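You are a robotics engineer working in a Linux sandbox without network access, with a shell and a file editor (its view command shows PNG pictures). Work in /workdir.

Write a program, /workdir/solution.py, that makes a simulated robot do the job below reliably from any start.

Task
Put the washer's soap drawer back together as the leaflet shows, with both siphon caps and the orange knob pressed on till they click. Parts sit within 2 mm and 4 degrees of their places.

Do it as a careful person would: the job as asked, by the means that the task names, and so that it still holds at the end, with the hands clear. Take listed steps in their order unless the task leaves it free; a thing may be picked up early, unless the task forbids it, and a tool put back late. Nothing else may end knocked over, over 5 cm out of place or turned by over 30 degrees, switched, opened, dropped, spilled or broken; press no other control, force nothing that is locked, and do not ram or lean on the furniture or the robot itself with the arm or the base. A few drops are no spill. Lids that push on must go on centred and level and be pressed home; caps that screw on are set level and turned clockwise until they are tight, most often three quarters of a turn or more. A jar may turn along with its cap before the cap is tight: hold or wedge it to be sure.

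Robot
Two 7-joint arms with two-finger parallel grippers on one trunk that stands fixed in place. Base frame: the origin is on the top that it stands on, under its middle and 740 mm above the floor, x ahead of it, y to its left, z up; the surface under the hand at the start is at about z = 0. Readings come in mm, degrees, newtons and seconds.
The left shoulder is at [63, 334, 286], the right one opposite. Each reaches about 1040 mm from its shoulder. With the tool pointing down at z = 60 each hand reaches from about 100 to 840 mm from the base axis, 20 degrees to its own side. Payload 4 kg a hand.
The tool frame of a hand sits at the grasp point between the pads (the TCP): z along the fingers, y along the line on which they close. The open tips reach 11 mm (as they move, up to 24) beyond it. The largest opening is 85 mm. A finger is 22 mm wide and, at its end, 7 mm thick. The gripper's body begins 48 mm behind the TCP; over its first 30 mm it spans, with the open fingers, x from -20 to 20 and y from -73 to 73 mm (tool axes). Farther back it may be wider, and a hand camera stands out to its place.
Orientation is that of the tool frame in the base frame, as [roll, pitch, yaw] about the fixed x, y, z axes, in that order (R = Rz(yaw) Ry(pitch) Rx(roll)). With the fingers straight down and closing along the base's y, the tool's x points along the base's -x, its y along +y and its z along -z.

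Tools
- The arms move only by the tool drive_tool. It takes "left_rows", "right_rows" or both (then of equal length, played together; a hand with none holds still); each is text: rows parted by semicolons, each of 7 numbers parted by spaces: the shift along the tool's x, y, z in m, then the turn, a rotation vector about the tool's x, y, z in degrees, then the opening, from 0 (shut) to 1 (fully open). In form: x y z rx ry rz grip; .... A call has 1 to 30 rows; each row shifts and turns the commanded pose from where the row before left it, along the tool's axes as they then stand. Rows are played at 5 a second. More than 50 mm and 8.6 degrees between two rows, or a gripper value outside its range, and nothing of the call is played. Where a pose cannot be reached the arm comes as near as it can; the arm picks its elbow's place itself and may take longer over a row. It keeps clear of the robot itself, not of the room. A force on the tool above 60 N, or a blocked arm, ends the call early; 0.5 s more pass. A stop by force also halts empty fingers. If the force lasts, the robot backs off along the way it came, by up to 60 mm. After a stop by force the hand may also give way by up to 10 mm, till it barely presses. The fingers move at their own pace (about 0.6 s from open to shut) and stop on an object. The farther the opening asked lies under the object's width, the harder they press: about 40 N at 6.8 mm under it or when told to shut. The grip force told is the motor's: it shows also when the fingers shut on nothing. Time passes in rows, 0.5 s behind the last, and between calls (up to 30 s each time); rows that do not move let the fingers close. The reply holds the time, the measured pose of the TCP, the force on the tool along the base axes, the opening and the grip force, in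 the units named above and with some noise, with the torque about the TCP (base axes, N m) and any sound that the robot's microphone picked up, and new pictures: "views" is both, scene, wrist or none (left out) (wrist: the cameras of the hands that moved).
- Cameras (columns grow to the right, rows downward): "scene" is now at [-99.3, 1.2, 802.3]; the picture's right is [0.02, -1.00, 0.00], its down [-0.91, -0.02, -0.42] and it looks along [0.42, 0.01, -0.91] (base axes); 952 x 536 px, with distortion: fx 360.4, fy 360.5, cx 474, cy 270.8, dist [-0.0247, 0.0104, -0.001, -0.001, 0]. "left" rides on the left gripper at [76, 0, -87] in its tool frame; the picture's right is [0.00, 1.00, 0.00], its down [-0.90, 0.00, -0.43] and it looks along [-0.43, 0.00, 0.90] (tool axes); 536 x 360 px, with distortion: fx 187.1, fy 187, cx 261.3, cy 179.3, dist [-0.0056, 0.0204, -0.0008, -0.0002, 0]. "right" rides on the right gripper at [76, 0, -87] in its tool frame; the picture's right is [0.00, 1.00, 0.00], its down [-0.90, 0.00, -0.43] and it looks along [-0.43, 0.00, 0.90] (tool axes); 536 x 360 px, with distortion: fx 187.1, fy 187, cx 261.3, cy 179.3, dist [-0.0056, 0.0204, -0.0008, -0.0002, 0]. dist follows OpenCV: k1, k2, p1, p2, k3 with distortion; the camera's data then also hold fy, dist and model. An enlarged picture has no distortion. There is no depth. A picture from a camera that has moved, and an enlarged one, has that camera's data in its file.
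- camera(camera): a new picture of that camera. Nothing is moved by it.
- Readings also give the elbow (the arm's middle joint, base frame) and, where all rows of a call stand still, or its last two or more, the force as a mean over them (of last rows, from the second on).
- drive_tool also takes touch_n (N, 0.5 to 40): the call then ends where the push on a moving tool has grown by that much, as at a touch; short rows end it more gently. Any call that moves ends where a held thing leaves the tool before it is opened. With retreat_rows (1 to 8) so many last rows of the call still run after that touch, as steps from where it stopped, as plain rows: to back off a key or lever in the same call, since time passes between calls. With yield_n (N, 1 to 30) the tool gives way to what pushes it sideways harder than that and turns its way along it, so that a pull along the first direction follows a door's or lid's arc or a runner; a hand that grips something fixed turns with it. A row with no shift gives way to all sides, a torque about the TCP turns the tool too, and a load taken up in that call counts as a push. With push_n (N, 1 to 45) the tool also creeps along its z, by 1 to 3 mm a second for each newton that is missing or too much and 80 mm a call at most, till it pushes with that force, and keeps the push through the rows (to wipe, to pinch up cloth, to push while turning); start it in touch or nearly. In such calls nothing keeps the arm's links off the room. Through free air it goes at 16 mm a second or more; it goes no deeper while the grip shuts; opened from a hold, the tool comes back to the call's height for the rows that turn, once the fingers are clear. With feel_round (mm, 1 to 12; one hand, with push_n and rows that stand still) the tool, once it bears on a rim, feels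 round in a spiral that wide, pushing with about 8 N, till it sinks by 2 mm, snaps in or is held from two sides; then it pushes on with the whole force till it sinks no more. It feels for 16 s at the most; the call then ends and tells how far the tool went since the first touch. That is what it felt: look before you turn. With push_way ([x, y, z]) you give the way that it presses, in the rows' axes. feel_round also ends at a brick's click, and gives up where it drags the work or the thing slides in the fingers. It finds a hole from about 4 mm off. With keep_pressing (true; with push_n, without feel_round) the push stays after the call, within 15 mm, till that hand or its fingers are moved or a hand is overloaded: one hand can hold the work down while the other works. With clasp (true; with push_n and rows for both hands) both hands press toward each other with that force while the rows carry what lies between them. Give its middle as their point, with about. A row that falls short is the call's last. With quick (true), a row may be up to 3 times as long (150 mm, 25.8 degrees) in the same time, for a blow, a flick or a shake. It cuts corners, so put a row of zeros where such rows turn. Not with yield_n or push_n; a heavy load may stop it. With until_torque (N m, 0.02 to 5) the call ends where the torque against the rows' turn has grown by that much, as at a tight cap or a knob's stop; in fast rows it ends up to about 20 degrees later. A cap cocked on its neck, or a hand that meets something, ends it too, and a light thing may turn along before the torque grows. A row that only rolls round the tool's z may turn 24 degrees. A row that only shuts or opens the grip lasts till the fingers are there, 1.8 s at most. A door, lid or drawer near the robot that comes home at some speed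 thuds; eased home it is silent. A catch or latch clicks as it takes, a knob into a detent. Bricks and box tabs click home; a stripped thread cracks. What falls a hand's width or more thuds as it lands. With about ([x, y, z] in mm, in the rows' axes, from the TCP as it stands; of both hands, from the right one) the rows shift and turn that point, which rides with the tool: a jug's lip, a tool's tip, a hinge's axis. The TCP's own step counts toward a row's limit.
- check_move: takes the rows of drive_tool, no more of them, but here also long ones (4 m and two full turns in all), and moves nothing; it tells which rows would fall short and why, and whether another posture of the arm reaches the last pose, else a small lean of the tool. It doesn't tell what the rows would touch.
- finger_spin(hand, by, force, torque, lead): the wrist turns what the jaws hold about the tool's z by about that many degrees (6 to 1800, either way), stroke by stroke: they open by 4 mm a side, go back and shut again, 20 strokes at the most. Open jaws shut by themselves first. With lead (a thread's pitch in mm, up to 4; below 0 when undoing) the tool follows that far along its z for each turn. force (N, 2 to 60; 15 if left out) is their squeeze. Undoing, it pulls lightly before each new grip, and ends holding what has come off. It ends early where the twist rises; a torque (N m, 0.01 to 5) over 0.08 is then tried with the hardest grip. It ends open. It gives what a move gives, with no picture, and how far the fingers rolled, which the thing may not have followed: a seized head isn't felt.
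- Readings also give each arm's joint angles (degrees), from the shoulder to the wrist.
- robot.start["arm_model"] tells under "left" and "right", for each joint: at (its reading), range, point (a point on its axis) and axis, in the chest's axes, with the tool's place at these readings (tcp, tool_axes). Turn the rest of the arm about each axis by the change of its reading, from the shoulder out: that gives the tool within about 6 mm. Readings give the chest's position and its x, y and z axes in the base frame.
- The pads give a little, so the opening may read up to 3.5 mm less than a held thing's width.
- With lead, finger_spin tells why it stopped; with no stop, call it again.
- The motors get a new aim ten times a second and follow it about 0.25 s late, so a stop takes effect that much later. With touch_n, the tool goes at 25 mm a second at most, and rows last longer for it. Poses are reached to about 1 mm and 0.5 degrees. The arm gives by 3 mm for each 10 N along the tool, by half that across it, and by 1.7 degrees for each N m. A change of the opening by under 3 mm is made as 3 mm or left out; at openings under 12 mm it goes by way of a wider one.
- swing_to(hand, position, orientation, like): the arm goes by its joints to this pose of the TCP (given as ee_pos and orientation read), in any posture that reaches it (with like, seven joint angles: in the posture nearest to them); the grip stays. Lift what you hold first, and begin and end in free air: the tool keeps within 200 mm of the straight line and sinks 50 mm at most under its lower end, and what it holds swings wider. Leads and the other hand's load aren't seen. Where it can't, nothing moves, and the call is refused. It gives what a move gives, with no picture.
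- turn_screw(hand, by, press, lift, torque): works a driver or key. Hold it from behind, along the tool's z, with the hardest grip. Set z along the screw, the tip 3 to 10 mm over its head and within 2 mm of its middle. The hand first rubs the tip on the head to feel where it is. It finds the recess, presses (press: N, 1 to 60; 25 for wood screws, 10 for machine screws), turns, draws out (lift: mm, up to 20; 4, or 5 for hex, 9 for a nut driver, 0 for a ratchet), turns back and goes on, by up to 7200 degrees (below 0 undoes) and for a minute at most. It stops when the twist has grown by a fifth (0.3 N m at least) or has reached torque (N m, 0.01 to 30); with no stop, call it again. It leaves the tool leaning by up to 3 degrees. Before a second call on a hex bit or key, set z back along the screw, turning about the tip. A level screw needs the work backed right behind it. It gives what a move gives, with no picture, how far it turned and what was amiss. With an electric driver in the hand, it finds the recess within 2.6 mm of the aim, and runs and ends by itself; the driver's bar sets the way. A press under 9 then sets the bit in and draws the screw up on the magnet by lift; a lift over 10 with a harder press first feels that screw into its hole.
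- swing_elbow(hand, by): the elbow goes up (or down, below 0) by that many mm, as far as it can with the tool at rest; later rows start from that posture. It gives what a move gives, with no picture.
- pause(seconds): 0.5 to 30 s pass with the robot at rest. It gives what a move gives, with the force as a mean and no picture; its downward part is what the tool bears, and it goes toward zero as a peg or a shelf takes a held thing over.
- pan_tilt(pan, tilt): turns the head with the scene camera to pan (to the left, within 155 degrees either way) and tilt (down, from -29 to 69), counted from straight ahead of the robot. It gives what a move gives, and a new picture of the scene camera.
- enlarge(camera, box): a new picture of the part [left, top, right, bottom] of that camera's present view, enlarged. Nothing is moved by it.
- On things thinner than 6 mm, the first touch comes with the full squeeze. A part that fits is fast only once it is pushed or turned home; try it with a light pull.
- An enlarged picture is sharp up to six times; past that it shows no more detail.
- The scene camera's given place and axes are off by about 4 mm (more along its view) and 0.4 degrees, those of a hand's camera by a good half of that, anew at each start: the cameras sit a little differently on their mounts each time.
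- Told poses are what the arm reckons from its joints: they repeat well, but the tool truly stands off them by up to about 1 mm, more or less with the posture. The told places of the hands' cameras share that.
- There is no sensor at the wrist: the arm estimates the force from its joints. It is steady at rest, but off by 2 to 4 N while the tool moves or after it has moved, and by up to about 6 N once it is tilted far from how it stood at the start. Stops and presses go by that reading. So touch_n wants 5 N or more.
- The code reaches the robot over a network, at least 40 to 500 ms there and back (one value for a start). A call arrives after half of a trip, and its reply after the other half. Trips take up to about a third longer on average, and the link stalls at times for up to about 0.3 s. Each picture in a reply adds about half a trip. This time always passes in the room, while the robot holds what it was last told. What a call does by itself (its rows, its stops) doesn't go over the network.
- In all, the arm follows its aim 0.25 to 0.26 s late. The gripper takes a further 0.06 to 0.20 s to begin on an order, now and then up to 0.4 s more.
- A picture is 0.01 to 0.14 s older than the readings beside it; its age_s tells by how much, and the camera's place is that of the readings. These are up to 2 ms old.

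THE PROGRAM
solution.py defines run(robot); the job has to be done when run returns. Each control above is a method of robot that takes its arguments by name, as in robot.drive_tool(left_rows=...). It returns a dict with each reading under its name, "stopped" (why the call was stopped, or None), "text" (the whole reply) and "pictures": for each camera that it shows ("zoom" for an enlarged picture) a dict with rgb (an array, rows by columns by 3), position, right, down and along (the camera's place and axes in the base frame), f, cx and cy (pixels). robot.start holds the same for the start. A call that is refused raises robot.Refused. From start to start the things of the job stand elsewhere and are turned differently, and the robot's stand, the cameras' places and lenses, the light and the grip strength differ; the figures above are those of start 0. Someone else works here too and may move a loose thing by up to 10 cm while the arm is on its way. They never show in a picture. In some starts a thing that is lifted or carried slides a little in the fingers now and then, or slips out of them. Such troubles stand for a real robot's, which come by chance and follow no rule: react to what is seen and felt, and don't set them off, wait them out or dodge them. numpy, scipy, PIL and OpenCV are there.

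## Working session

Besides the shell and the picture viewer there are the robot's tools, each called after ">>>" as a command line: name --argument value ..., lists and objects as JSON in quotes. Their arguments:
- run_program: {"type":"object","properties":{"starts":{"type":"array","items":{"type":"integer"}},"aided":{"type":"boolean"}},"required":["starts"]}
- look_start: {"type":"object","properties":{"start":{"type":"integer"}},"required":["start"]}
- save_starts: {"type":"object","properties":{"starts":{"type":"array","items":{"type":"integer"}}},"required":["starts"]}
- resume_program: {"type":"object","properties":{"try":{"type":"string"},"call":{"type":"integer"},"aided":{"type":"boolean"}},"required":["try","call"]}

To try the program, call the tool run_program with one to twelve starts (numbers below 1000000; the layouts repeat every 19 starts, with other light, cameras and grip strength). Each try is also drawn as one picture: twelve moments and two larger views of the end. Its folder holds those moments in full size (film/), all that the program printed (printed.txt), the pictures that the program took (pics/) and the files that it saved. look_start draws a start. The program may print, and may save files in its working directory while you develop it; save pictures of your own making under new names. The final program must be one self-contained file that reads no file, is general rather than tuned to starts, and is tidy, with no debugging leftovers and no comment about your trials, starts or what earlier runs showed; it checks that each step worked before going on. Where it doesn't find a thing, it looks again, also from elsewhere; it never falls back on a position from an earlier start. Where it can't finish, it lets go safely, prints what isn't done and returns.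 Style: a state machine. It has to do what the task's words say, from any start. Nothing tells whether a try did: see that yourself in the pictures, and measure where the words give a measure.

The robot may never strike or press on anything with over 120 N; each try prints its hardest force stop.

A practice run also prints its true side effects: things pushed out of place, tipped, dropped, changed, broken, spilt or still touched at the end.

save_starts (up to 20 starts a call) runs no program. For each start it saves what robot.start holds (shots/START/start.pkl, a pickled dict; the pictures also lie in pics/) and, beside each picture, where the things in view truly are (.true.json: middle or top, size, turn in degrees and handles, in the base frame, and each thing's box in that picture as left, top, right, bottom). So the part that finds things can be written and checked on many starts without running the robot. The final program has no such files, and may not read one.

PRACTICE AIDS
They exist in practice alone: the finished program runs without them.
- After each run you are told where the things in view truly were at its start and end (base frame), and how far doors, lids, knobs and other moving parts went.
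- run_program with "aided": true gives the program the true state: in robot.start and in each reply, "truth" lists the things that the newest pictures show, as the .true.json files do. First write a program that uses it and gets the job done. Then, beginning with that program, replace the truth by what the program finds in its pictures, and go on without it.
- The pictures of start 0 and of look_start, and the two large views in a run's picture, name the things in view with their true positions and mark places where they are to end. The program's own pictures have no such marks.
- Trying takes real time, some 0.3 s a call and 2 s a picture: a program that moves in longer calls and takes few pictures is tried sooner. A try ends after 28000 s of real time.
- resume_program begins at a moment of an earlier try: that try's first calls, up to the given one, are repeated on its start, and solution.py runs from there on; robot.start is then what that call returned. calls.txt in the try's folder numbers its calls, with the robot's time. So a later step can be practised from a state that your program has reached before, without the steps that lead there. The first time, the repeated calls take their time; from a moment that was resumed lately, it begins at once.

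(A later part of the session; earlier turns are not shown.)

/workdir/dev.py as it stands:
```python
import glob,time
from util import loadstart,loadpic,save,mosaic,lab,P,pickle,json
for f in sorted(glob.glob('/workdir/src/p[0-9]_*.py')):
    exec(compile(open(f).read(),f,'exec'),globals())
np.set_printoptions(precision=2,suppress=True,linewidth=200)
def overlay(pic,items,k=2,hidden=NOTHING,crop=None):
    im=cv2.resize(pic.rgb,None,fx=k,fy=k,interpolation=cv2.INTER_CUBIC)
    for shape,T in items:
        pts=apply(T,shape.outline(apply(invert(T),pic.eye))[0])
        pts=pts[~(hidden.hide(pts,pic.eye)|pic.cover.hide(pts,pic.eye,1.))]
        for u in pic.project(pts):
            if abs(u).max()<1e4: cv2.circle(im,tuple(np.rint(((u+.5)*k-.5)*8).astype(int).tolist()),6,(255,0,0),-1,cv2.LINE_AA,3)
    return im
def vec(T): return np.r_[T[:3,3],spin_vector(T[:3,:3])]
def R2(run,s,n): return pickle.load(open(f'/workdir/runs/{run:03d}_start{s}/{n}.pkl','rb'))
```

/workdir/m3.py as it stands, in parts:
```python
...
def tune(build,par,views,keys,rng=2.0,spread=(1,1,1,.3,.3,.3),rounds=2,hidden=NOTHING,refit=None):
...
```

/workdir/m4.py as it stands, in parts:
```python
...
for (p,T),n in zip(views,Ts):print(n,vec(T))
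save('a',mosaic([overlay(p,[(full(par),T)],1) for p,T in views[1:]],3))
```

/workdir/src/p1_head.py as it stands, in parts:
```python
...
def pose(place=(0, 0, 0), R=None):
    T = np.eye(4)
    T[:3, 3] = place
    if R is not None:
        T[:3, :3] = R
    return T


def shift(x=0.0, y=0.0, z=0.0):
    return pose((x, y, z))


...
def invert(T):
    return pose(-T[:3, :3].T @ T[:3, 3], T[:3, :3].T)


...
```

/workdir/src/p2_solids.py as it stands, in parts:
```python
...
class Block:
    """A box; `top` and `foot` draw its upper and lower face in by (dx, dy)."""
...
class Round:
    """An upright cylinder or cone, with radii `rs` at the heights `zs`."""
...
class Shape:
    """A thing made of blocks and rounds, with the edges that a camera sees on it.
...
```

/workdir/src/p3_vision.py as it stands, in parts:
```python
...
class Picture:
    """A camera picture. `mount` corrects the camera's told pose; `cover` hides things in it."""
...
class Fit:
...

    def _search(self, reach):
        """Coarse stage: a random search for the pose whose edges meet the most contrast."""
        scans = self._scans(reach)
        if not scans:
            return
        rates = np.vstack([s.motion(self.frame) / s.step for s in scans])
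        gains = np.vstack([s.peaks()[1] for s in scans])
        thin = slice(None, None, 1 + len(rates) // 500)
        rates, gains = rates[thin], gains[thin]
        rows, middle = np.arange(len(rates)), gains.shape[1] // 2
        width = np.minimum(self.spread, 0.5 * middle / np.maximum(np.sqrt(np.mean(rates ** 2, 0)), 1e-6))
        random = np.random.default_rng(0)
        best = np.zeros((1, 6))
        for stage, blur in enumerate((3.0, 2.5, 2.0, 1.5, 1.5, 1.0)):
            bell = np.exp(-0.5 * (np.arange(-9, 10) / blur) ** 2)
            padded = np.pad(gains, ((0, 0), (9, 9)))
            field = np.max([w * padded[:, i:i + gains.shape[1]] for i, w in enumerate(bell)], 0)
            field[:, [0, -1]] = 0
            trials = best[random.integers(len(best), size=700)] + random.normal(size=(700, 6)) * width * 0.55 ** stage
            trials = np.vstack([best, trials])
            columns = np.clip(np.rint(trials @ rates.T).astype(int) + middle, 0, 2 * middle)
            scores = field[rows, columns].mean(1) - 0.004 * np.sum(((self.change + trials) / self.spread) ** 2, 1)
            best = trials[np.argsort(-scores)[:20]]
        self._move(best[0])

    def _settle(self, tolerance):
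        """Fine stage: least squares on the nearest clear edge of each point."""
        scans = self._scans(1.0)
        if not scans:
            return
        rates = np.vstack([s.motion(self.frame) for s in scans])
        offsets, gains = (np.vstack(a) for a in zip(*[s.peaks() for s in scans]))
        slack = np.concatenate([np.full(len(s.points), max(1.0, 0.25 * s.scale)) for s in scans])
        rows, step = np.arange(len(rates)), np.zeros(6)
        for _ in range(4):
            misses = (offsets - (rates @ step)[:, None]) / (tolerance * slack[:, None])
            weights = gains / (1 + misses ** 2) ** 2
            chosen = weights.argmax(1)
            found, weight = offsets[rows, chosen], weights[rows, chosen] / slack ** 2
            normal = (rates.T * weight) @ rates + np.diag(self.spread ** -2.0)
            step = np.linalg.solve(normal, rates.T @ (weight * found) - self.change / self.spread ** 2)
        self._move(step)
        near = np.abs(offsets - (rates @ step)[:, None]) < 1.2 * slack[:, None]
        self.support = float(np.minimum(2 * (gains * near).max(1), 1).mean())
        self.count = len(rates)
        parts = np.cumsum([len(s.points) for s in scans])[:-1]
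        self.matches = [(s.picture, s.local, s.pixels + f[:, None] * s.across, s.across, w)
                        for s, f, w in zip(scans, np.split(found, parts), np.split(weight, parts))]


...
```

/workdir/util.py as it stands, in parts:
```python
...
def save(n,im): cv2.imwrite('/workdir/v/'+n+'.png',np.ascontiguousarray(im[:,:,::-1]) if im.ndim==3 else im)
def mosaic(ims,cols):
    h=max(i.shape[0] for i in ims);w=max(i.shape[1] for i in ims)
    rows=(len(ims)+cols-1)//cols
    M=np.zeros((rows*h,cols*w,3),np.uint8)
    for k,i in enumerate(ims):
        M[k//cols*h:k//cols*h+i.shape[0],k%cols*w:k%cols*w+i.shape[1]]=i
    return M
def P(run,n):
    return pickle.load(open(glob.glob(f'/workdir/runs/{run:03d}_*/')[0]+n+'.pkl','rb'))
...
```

View /workdir/v/a.png

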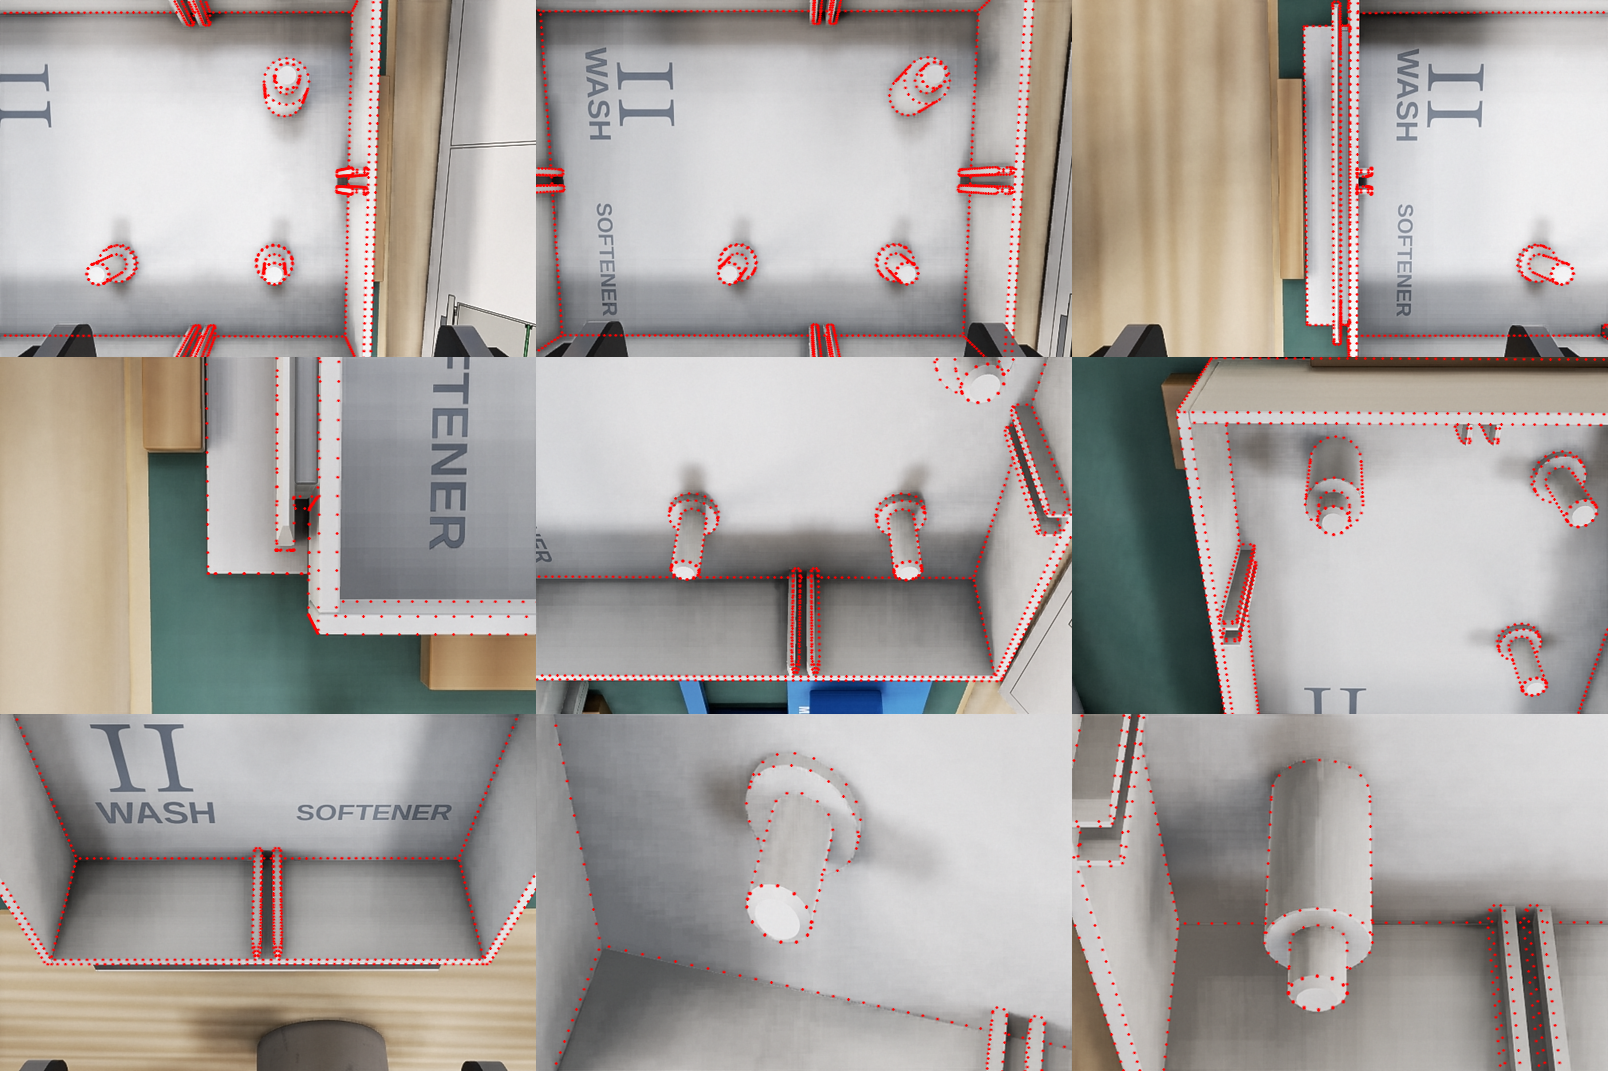

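```bash
cd /workdir; cat > m5.py <<'EOF'
from m3 import *
M,Ts=pickle.load(open('v/tubviews.pkl','rb'))
T=Ts[(5,'tub_all')]
views=[(Picture(P(*n),M),T) for n in Ts]+[(Picture(P(5,'tub_side'),M),T)]
par=dict(sx=32,g=2.5,o=5.5,top=63,tz=3,ti=1,pro=6,px0=-117,px1=-114,py=70,pz=58,pch=3,pci=1,pcy=2,sy=62,sz=56,lx=-132,ly=76,floor=12,w=3)
def post(c,bz,top): return [Round(c,(9.5,9.5),(12,bz)),Round(c,(5,5),(bz,top-1.5)),Round(c,(5,3.5),(top-1.5,top))]
ps=post((69,-42),16,45)+post((-12,-42),16,45)+post((74,42),48,60)
def build(p):
    def rb(across,middle,span):
        b=[]
        for s in(-1,1):
            w=(middle+s*p['g'],middle+s*p['o'])
            xs,ys,t=(w,span,(p['ti'],0)) if across=='x' else (span,w,(0,p['ti']))
            b+=[Block(xs,ys,(p['floor'],p['top']-p['tz'])),Block(xs,ys,(p['top']-p['tz'],p['top']),top=t)]
        return b
    f=p['floor'];a=110-p['w'];b=85-p['w']
    W=[Block((-110, 110), (-85, 85), (9, f)),Block((-110, 110), (b, 85), (f, 64)),Block((-110, 110), (-85, -b), (f, 64)),Block((a, 110), (-b, b), (f, 64)),Block((-110, -a), (-b, b), (f, 64)),
       Block((p['lx'], -110), (-p['ly'], p['ly']), (9, f)),Block((p['px1'], -110), (-p['sy'], p['sy']), (f, p['sz'])),
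       Block((p['px0'], p['px1']), (-p['py'], p['py']), (f, p['pz']-p['pch'])),Block((p['px0'], p['px1']), (-p['py'], p['py']), (p['pz']-p['pch'],p['pz']),top=(p['pci'],p['pcy']))]
    return Shape(W+ps+rb('y',0,(a-p['pro'],a))+rb('y',0,(-a,-a+p['pro']))+rb('x',p['sx'],(b-p['pro'],b))+rb('x',p['sx'],(-b,-b+p['pro'])),spacing=2)
tune(build,par,views,['sx','g','o','top','pro','px0','px1','py','pz','pch','pci','pcy','sy','sz','lx','ly','floor','w','tz','ti'],rng=1.4,spread=(.4,.4,.4,.05,.05,.05),rounds=2)
for (p,T),n in zip(views,Ts):print(n,vec(T))
save('a',mosaic([overlay(p,[(build(par),T)],2) for p,T in [views[i] for i in(4,9,10,12)]],2))
EOF
time python3 m5.py 2>&1 | grep -v Warn
```

```text
support [0.81, 0.76, 0.72, 0.86, 0.75, 0.66, 0.8, 0.83, 0.9, 0.64, 0.98, 0.89, 0.6]
support [0.89, 0.8, 0.85, 0.87, 0.82, 0.75, 0.87, 0.83, 0.92, 0.81, 0.98, 0.96, 0.6]
sx 30.46 gain 144; g 2.29 gain 169; o 5.5 gain 119; top 63.0 gain 12; pro 6.0 gain 73; px0 -116.58 gain 6; px1 -113.93 gain 140; py 70.0 gain 5; pz 58.42 gain 81; pch 3.21 gain 75; pci 0.16 gain 93; pcy 2.0 gain 2; sy 63.05 gain 3; sz 55.37 gain 80; lx -131.86 gain 16; ly 76.07 gain 9; floor 12.0 gain 59; w 3.21 gain 212; tz 3.0 gain 52; ti 0.86 gain 9; 
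(5, 'tub_all') [328.94  39.13   1.14  -0.06  -0.13   0.09]
(5, 'tub_rear') [328.48  39.46   1.74  -0.05  -0.04   0.1 ]
(5, 'tub_mid') [328.44  38.86   2.11  -0.07  -0.05   0.07]
(5, 'tub_front') [329.22  39.16   1.84  -0.06   0.     0.2 ]
(5, 'tub_frontR') [328.96  39.18   1.36  -0.11   0.01   0.08]
(5, 'tub_obl1') [328.83  39.08   1.34  -0.07   0.02   0.06]
(5, 'tub_obl2') [329.11  38.86   2.07  -0.08   0.03   0.11]
(5, 'tub_obl3') [328.79  39.22   1.43  -0.03  -0.04   0.13]
(6, 'post') [329.03  39.06   1.19  -0.07  -0.06   0.09]
(6, 'post2') [328.63  38.64   2.74  -0.06  -0.05   0.15]
(6, 'rib_front') [328.68  39.25   1.44  -0.07  -0.04   0.07]
(6, 'rib_side') [328.3   39.3    1.38  -0.07  -0.01   0.07]
real	6m22.593s
user	10m50.057s
sys	1m10.835s
```

View /workdir/v/a.png

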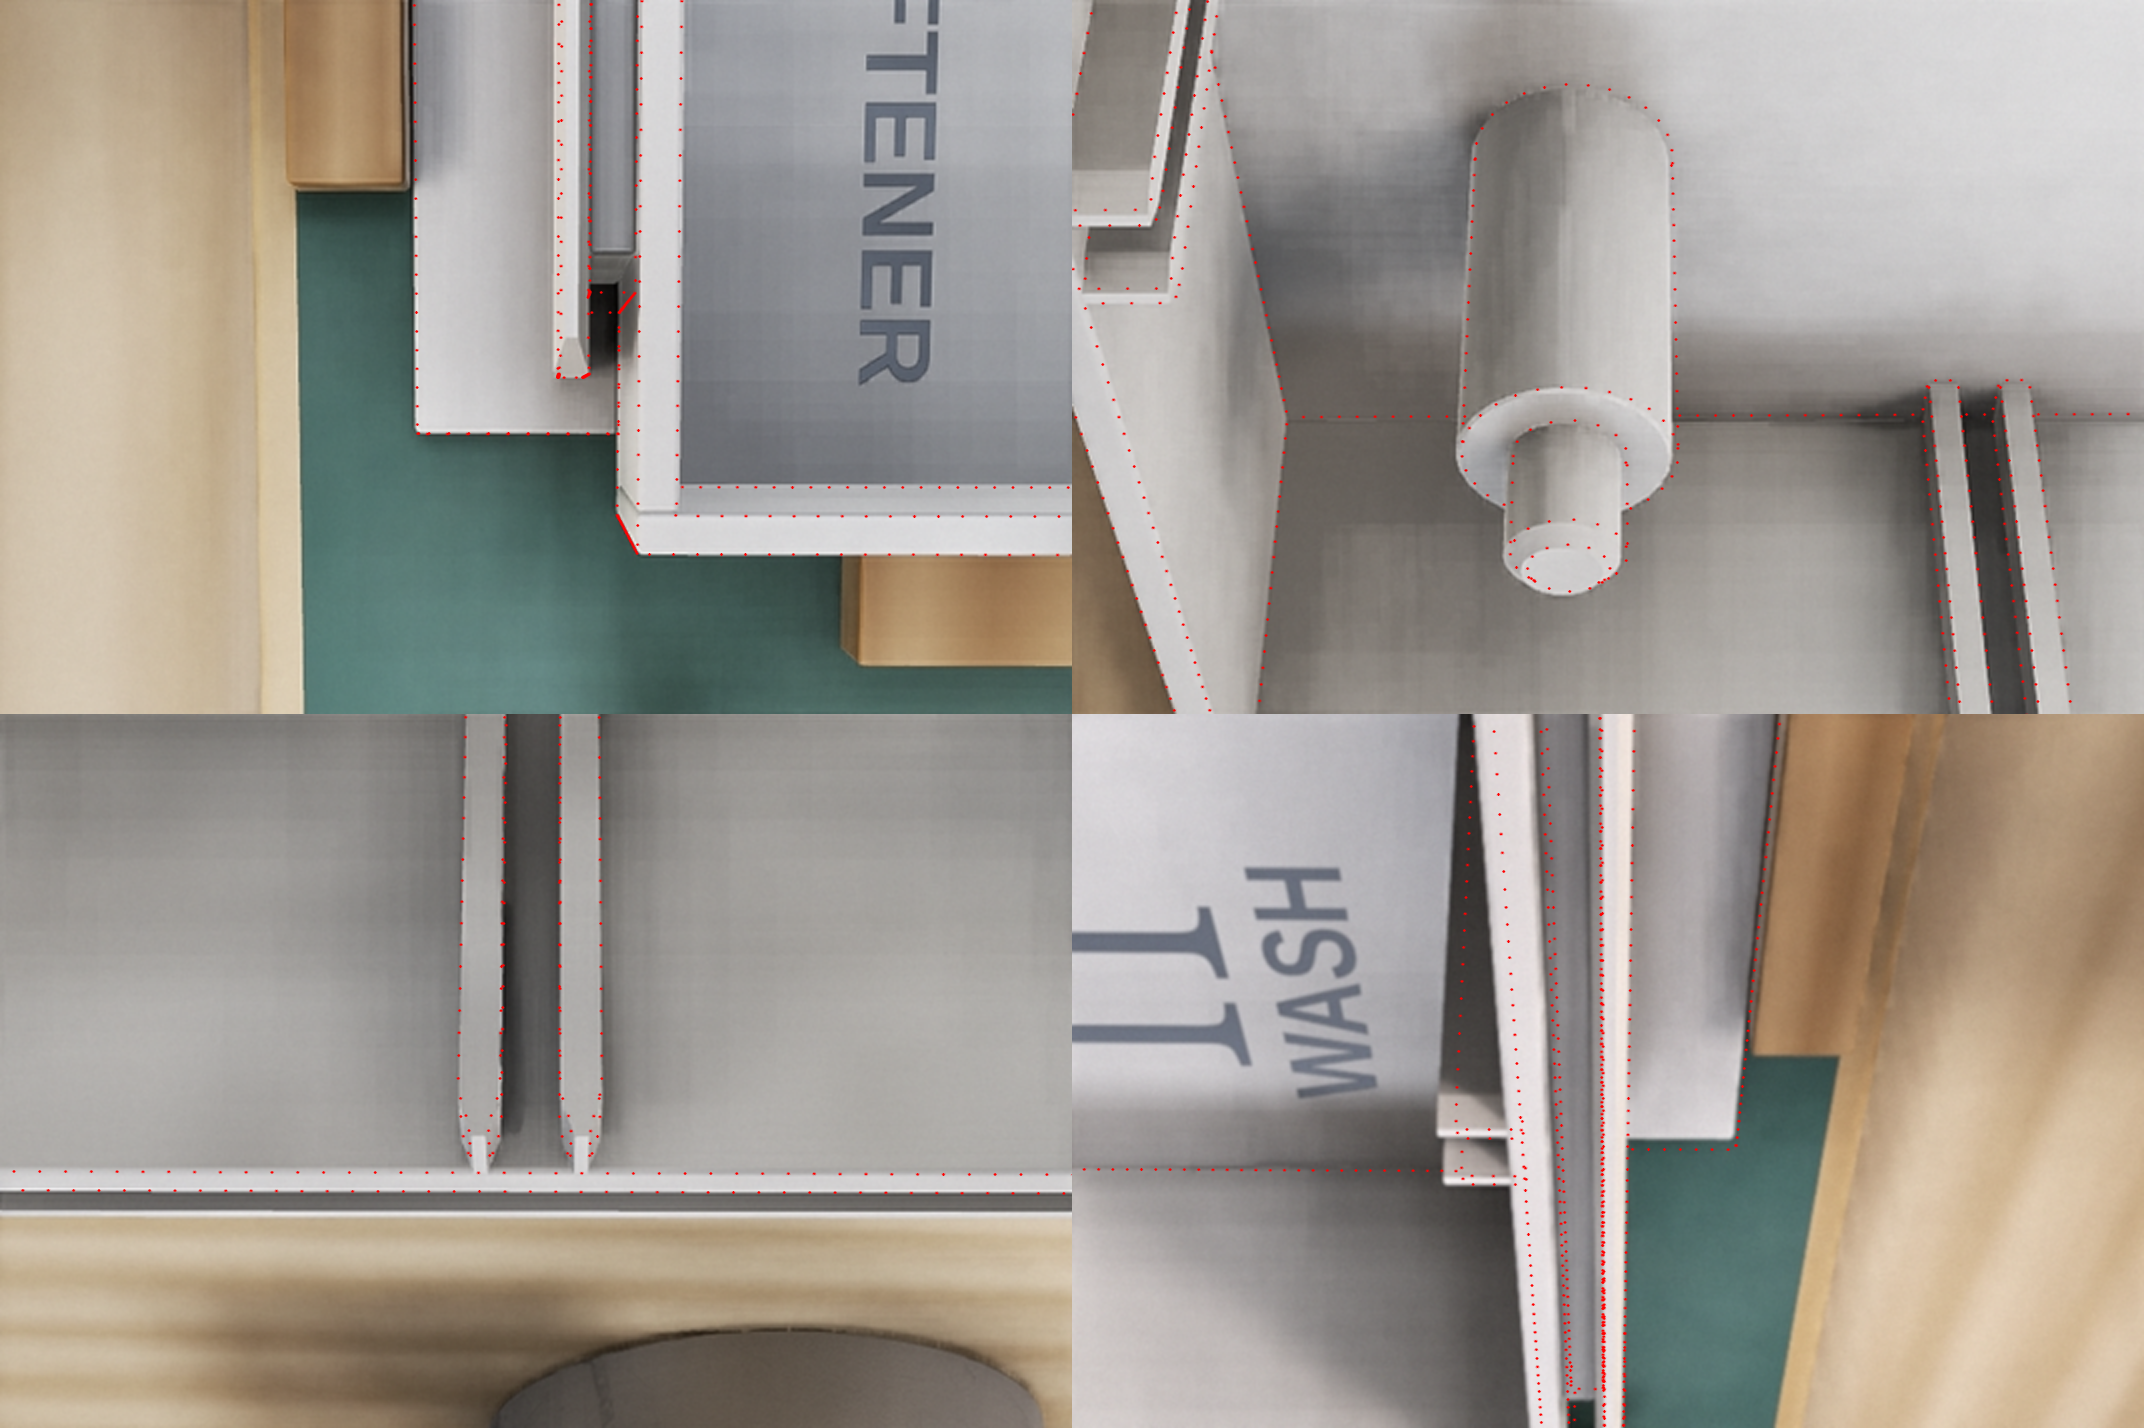

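```bash
cd /workdir; export OMP_NUM_THREADS=1 OPENBLAS_NUM_THREADS=1; sed -i '1i import os\nos.environ["OMP_NUM_THREADS"]="1";os.environ["OPENBLAS_NUM_THREADS"]="1"' dev.py; cat > m6.py <<'EOF'
from m3 import *
M,Ts=pickle.load(open('v/tubviews.pkl','rb'))
E=shift(-1.1,-.85,1.3)
ims=[]
which=sys.argv[1]
def first(views,sh,reach=5,spread=(3,3,3,.5,.5,.5)):
    views[:]=[(p,Fit(sh,T,[p],spread,reach).T) for p,T in views]
if which=='cover':
    views=[(Picture(P(5,n),M),E@shift(362,-135,9)) for n in('cover_top','cover_obl')]
    par=dict(w0=-58,w1=-10,wy=29,h0=1,h1=41,hy=7,pz=6,pt=9,hz=27,l0=-65,l1=61,ly=37,ch=2)
    def build(p):
        z=(p['pz'],p['pt']);c=p['ch']
        b=[Block((p['w1'],69),(-42,42),z),Block((-69,p['w0']),(-42,42),z),Block((p['w0'],p['w1']),(p['wy'],42),z),Block((p['w0'],p['w1']),(-42,-p['wy']),z),Block((p['h0'],p['h1']),(-p['hy'],p['hy']),(p['pt'],p['hz']),fillet=1.5)]
        for xs,ys in(((p['w1'],p['l1']),(-p['ly'],p['ly'])),((p['l0'],p['w0']),(-p['ly'],p['ly'])),((p['w0'],p['w1']),(p['wy'],p['ly'])),((p['w0'],p['w1']),(-p['ly'],-p['wy']))):
            b+=[Block(xs,ys,(c,p['pz'])),Block(xs,ys,(0,c),foot=(c,c))]
        return Shape(b,spacing=2.5)
    first(views,build(par))
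    tune(build,par,views,['w0','w1','wy','h0','h1','hy'],rng=2.5)
    print([vec(T) for p,T in views])
    d=P(6,'cov_under');p=Picture(d)
    T=d['T']@invert(pose([383,-135,45],DOWN))@shift(362,-135,9)
    v2=[(p,T)];first(v2,build(par),10,(5,5,5,2,2,2))
    tune(build,par,v2,['l0','l1','ly','ch','pz'],rng=3,rounds=3)
    ims=[overlay(p,[(build(par),T)],2) for p,T in views+v2]
if which=='front':
    views=[(Picture(P(*n),M),E@shift(222+2,-200,9)) for n in((5,'front_top'),(5,'front_back'),(6,'hook'))]
    par=dict(hx=-19,hy=50,hz0=30,hz1=42,ko=76,ki=71,kl=64,kx=15,kx0=11,kz=48,t=7,f=1.5)
    def build(p):
        return Shape([Block((-p['t'], p['t']), (-95, 95), (0, 72), fillet=p['f']), Block((p['hx'], -p['t']), (-p['hy'], p['hy']), (p['hz0'], p['hz1']), fillet=1.5)]
              + [Block((p['t'], p['kx']), (p['ki'] * s, p['ko'] * s), (0, p['kz'])) for s in (-1, 1)]
              + [Block((p['kx0'], p['kx']), (p['kl'] * s, p['ki'] * s), (0, p['kz'])) for s in (-1, 1)],spacing=1.5)
    first(views,build(par))
    tune(build,par,views,['t','hx','hy','hz1','ko','ki','kl','kx','kx0','kz'],rng=3,rounds=3,spread=(1,1,1,.1,.1,.1))
    print([vec(T) for p,T in views])
    ims=[overlay(p,[(build(par),T)],2) for p,T in views]
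save('a' if which=='cover' else 'b',mosaic(ims,2))
EOF
python3 m6.py cover 2>&1 | grep -v Warn & python3 m6.py front 2>&1 | grep -v Warn; wait
```

```text
support [0.85, 0.73]
support [0.84, 0.76]
w0 -58.25 gain 14; w1 -9.88 gain 21; wy 29.5 gain 36; h0 2.25 gain 3; h1 42.25 gain 2; hy 7.0 gain 9; 
[array([ 360.77, -135.56,    9.45,   -0.17,    0.31,    0.18]), array([ 360.04, -135.72,    9.96,   -0.03,    0.23,    0.19])]
Traceback (most recent call last):
  File "/workdir/m6.py", line 21, in <module>
    T=d['T']@invert(pose([383,-135,45],DOWN))@shift(362,-135,9)
                    ~~~~^^^^^^^^^^^^^^^^^^^^
  File "/workdir/src/p1_head.py", line 42, in pose
    T[:3, :3] = R
    ~^^^^^^^^
ValueError: could not broadcast input array from shape (4,4) into shape (3,3)
support [0.68, 0.65, 0.74]
support [0.8, 0.66, 0.81]
support [0.81, 0.67, 0.81]
t 7.0 gain 60; hx -21.47 gain 9; hy 50.3 gain 1; hz1 40.73 gain 0; ko 76.0 gain 20; ki 71.9 gain 7; kl 64.08 gain 16; kx 14.32 gain 8; kx0 11.3 gain 8; kz 50.25 gain 5; 
[array([ 223.71, -198.48,    3.45,   -0.37,    0.18,    0.08]), array([ 222.83, -201.2 ,   10.38,    0.09,    0.6 ,    0.05]), array([ 228.62, -201.81,   14.9 ,    0.16,    1.27,   -0.03])]
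```

View /workdir/v/a.png

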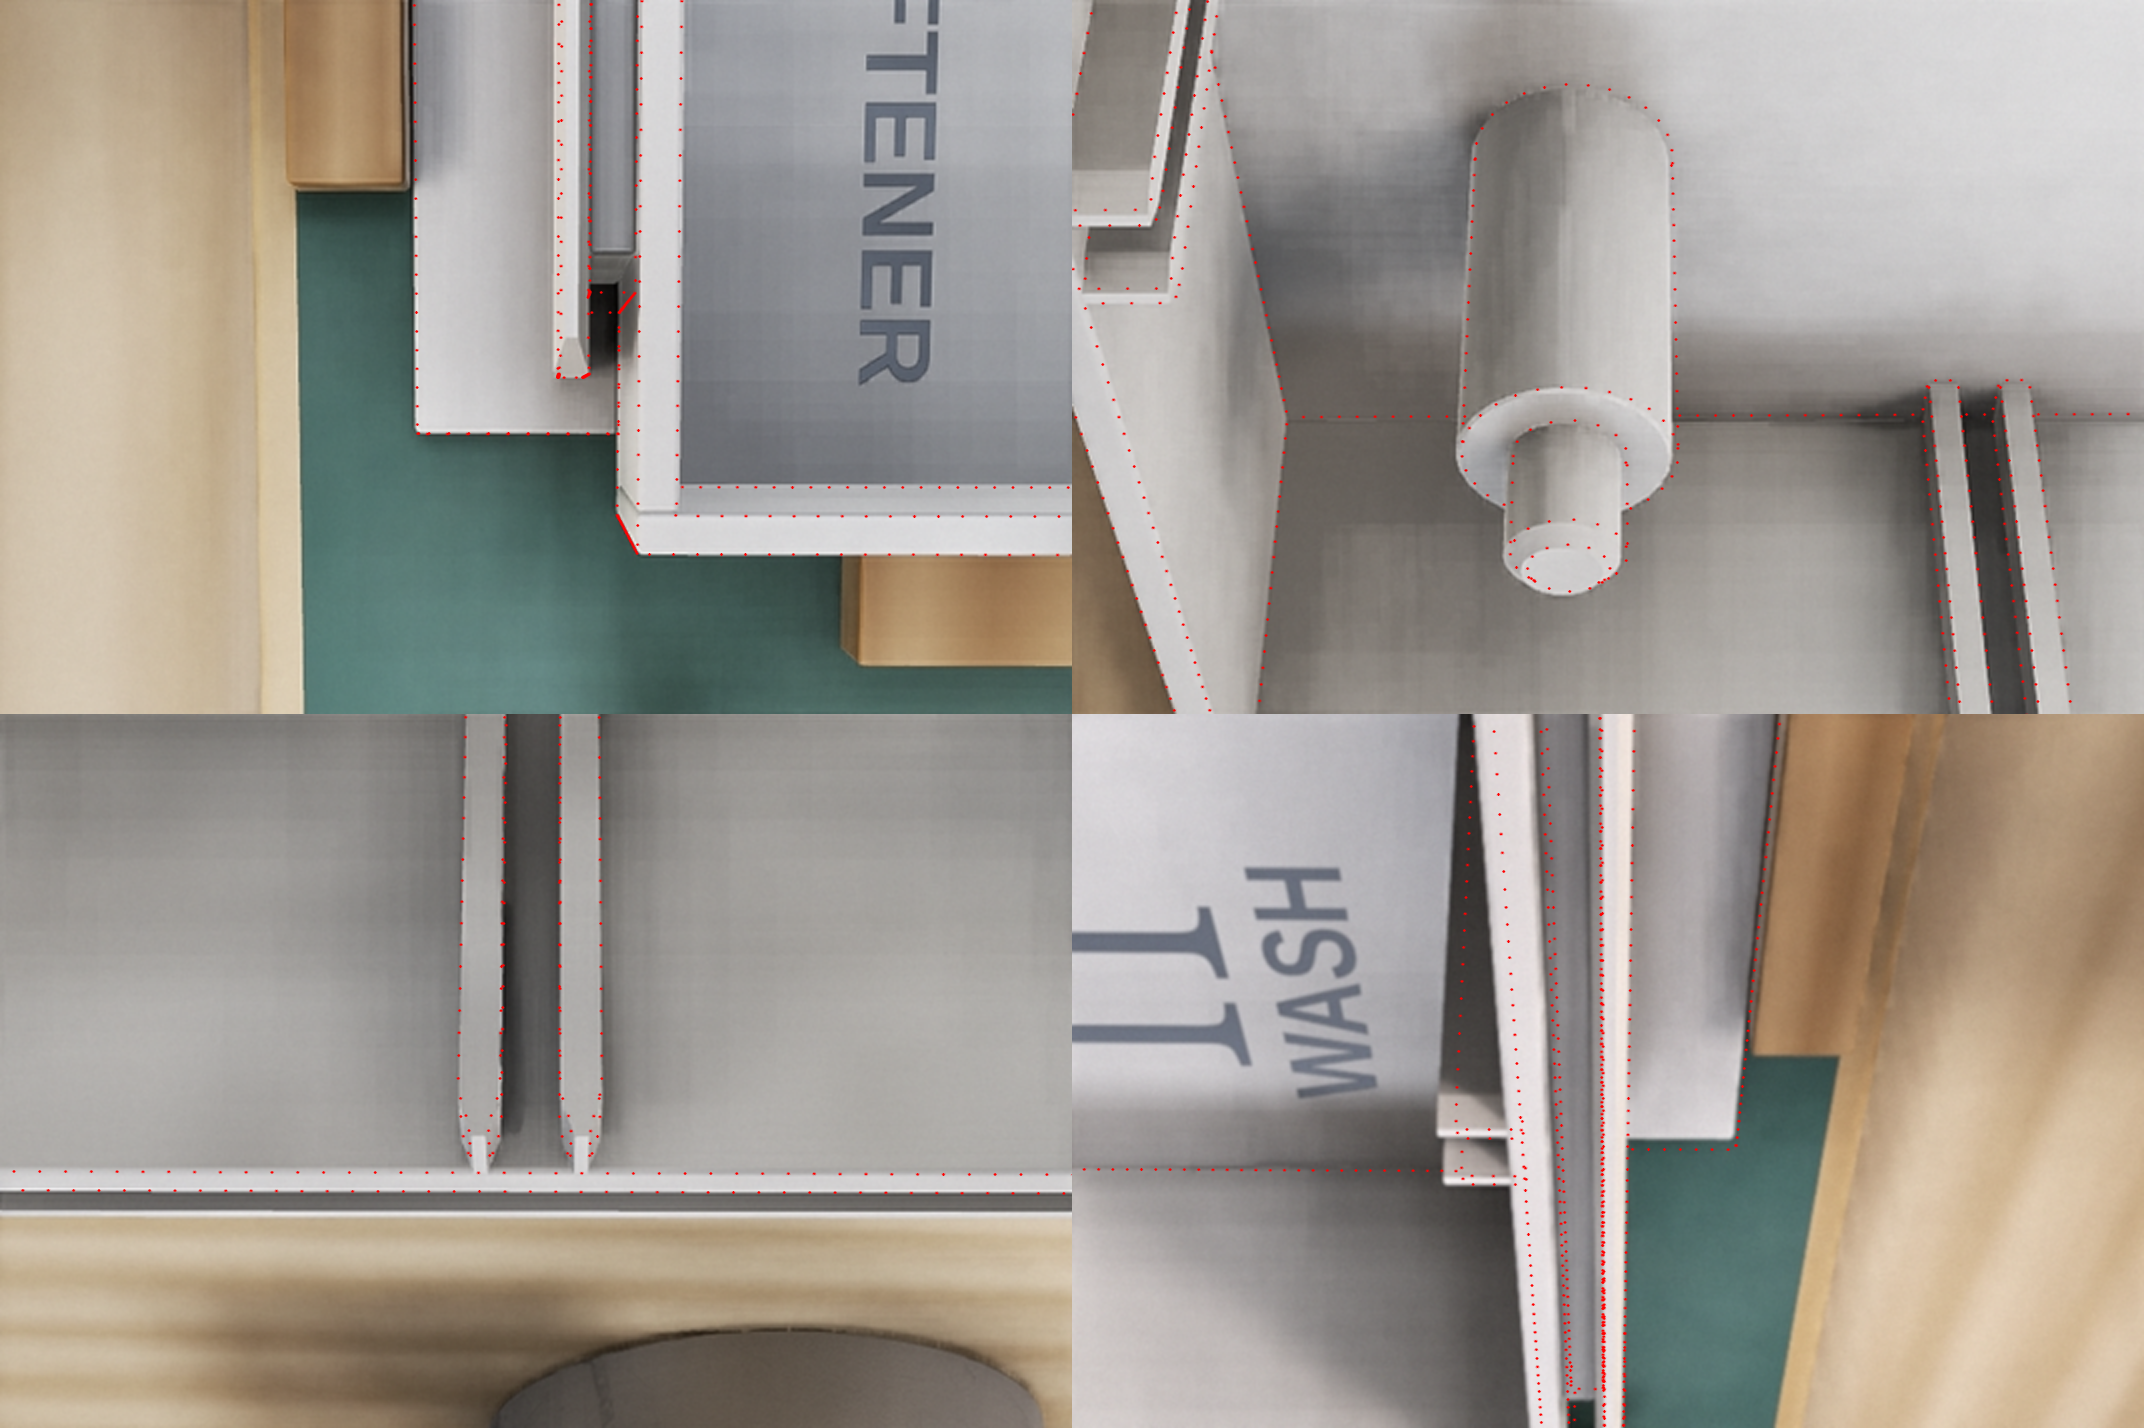

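View /workdir/v/b.png

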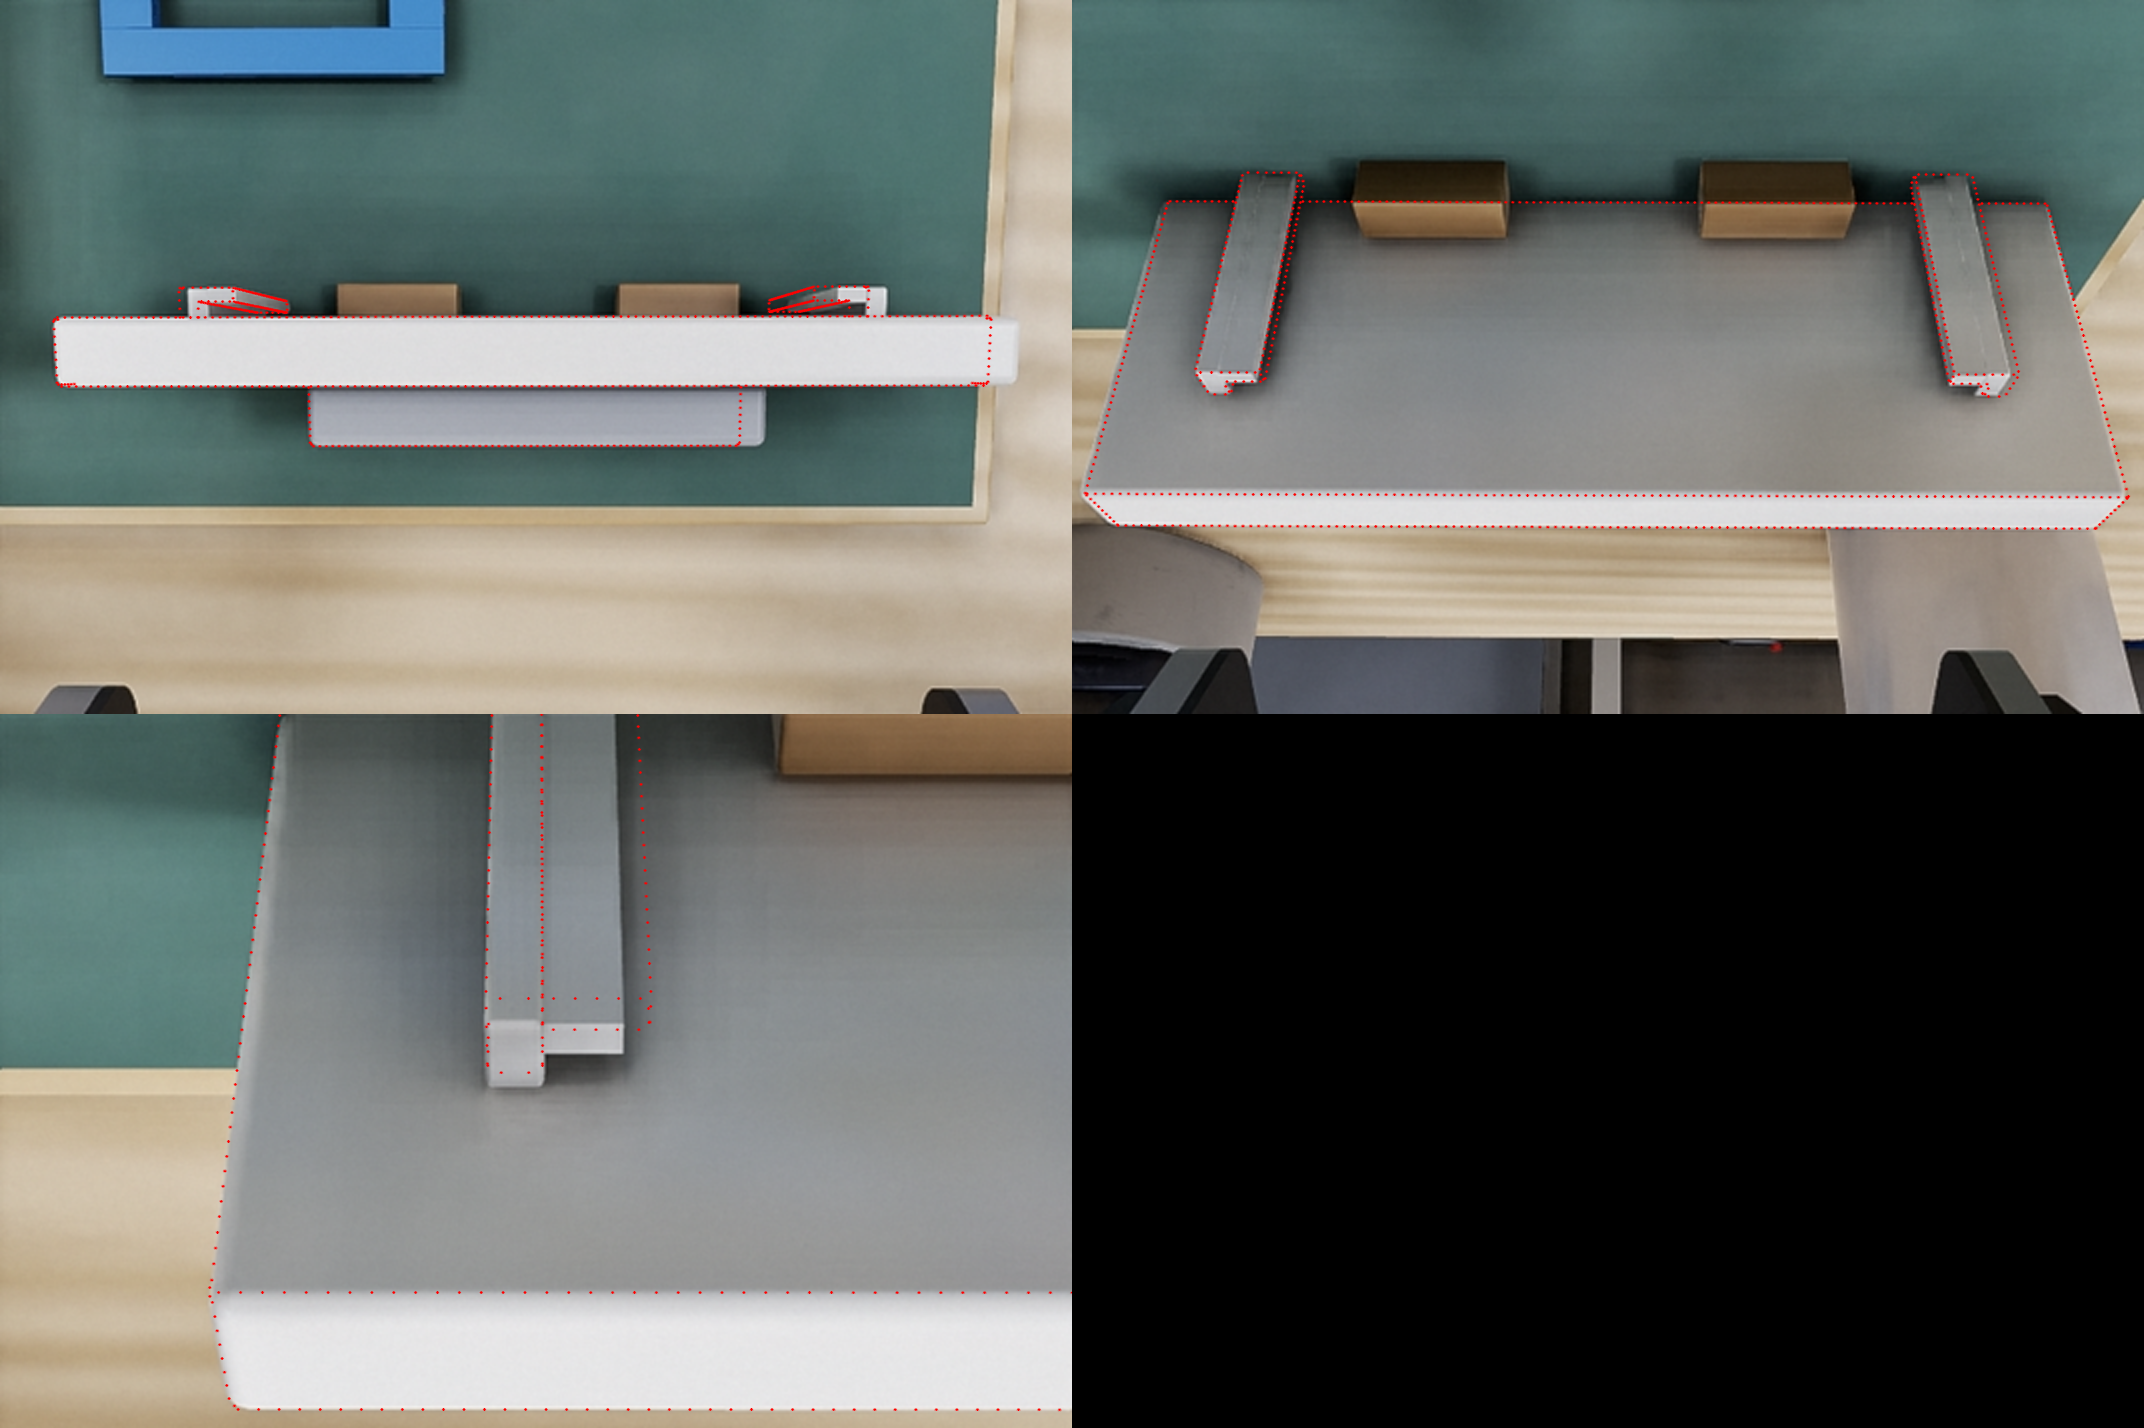

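```bash
cd /workdir; python3 - <<'EOF'
s=open('src/p3_vision.py').read()
s=s.replace('''        thin = slice(None, None, 1 + len(rates) // 500)
        rates, gains = rates[thin], gains[thin]
''','''        random = np.random.default_rng(0)
        chosen = random.choice(len(rates), 400, p=self._leverage(rates))
        rates, gains = rates[chosen], gains[chosen]
''')
s=s.replace('''        random = np.random.default_rng(0)
        best = np.zeros((1, 6))
''','''        best = np.zeros((1, 6))
''')
s=s.replace('''    def _search(self, reach):''','''    def _leverage(self, rates):
        """Each point's share in fixing the pose, so that short edges have a say beside long ones."""
        normal = rates.T @ rates + np.diag(30 * self.spread ** -2.0)
        shares = np.sum(rates * np.linalg.solve(normal, rates.T).T, 1) + 1e-9
        shares = np.minimum(shares, 6 * shares.mean())
        return shares / shares.sum()

    def _search(self, reach):''')
s=s.replace('''        self.support = float(np.minimum(2 * (gains * near).max(1), 1).mean())''','''        self.support = float(np.minimum(2 * (gains * near).max(1), 1) @ self._leverage(rates))''')
open('src/p3_vision.py','w').write(s)
s=open('m6.py').read()
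s=s.replace("pose([383,-135,45],DOWN)","shift(383,-135,45)@DOWN")
s=s.replace("par=dict(hx=-19,hy=50,hz0=30,hz1=42,ko=76,ki=71,kl=64,kx=15,kx0=11,kz=48,t=7,f=1.5)","par=dict(hx=-19,hy=50,hz0=40,hz1=52,ko=75,ki=71,kl=65,kx=14.5,kx0=11,kz=52,t=7,f=1.5)")
s=s.replace("""    first(views,build(par))
    tune(build,par,views,['t','hx','hy','hz1','ko','ki','kl','kx','kx0','kz'],rng=3,rounds=3,spread=(1,1,1,.1,.1,.1))""","""    first(views,build(par),3,(1,1,.5,.1,.1,.1))
    tune(build,par,views,['hz1','kz','hx','hy','ko','ki','kl','kx','kx0'],rng=4,rounds=3,spread=(.3,.3,.2,.1,.1,.1))""")
s=s.replace("T)],2) for","T)],1) for")
open('m6.py','w').write(s)
EOF
python3 m6.py cover 2>&1 | grep -v Warn & python3 m6.py front 2>&1 | grep -v Warn; wait; python3 -c "
import cv2,numpy as np
cv2.imwrite('v/a.png',np.hstack([cv2.imread('v/a.png'),cv2.imread('v/b.png')]))"
```

```text
support [0.73, 0.73, 0.71]
support [0.79, 0.55, 0.71]
support [0.77, 0.61, 0.7]
hz1 56.5 gain 1; kz 52.5 gain 7; hx -19.9 gain 13; hy 48.8 gain 2; ko 77.0 gain 24; ki 71.0 gain 23; kl 64.8 gain 74; kx 10.8 gain 80; kx0 10.8 gain 64; 
[array([ 223.41, -201.27,    9.21,    0.02,    0.41,    0.05]), array([ 223.  , -200.48,   10.41,    0.09,    0.43,    0.05]), array([ 225.08, -201.09,   10.58,    0.01,   -0.  ,    0.04])]
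support [0.87, 0.75]
support [0.86, 0.76]
w0 -58.25 gain 14; w1 -10.0 gain 20; wy 29.5 gain 35; h0 2.25 gain 3; h1 42.25 gain 2; hy 7.0 gain 9; 
[array([ 360.81, -135.57,    9.5 ,   -0.16,    0.35,    0.18]), array([ 360.05, -135.72,    9.96,   -0.04,    0.25,    0.19])]
support [0.48]
support [0.63]
support [0.62]
l0 -66.88 gain 7; l1 61.0 gain 6; ly 36.55 gain 9; ch 1.47 gain 25; pz 9.0 gain 101; 
```

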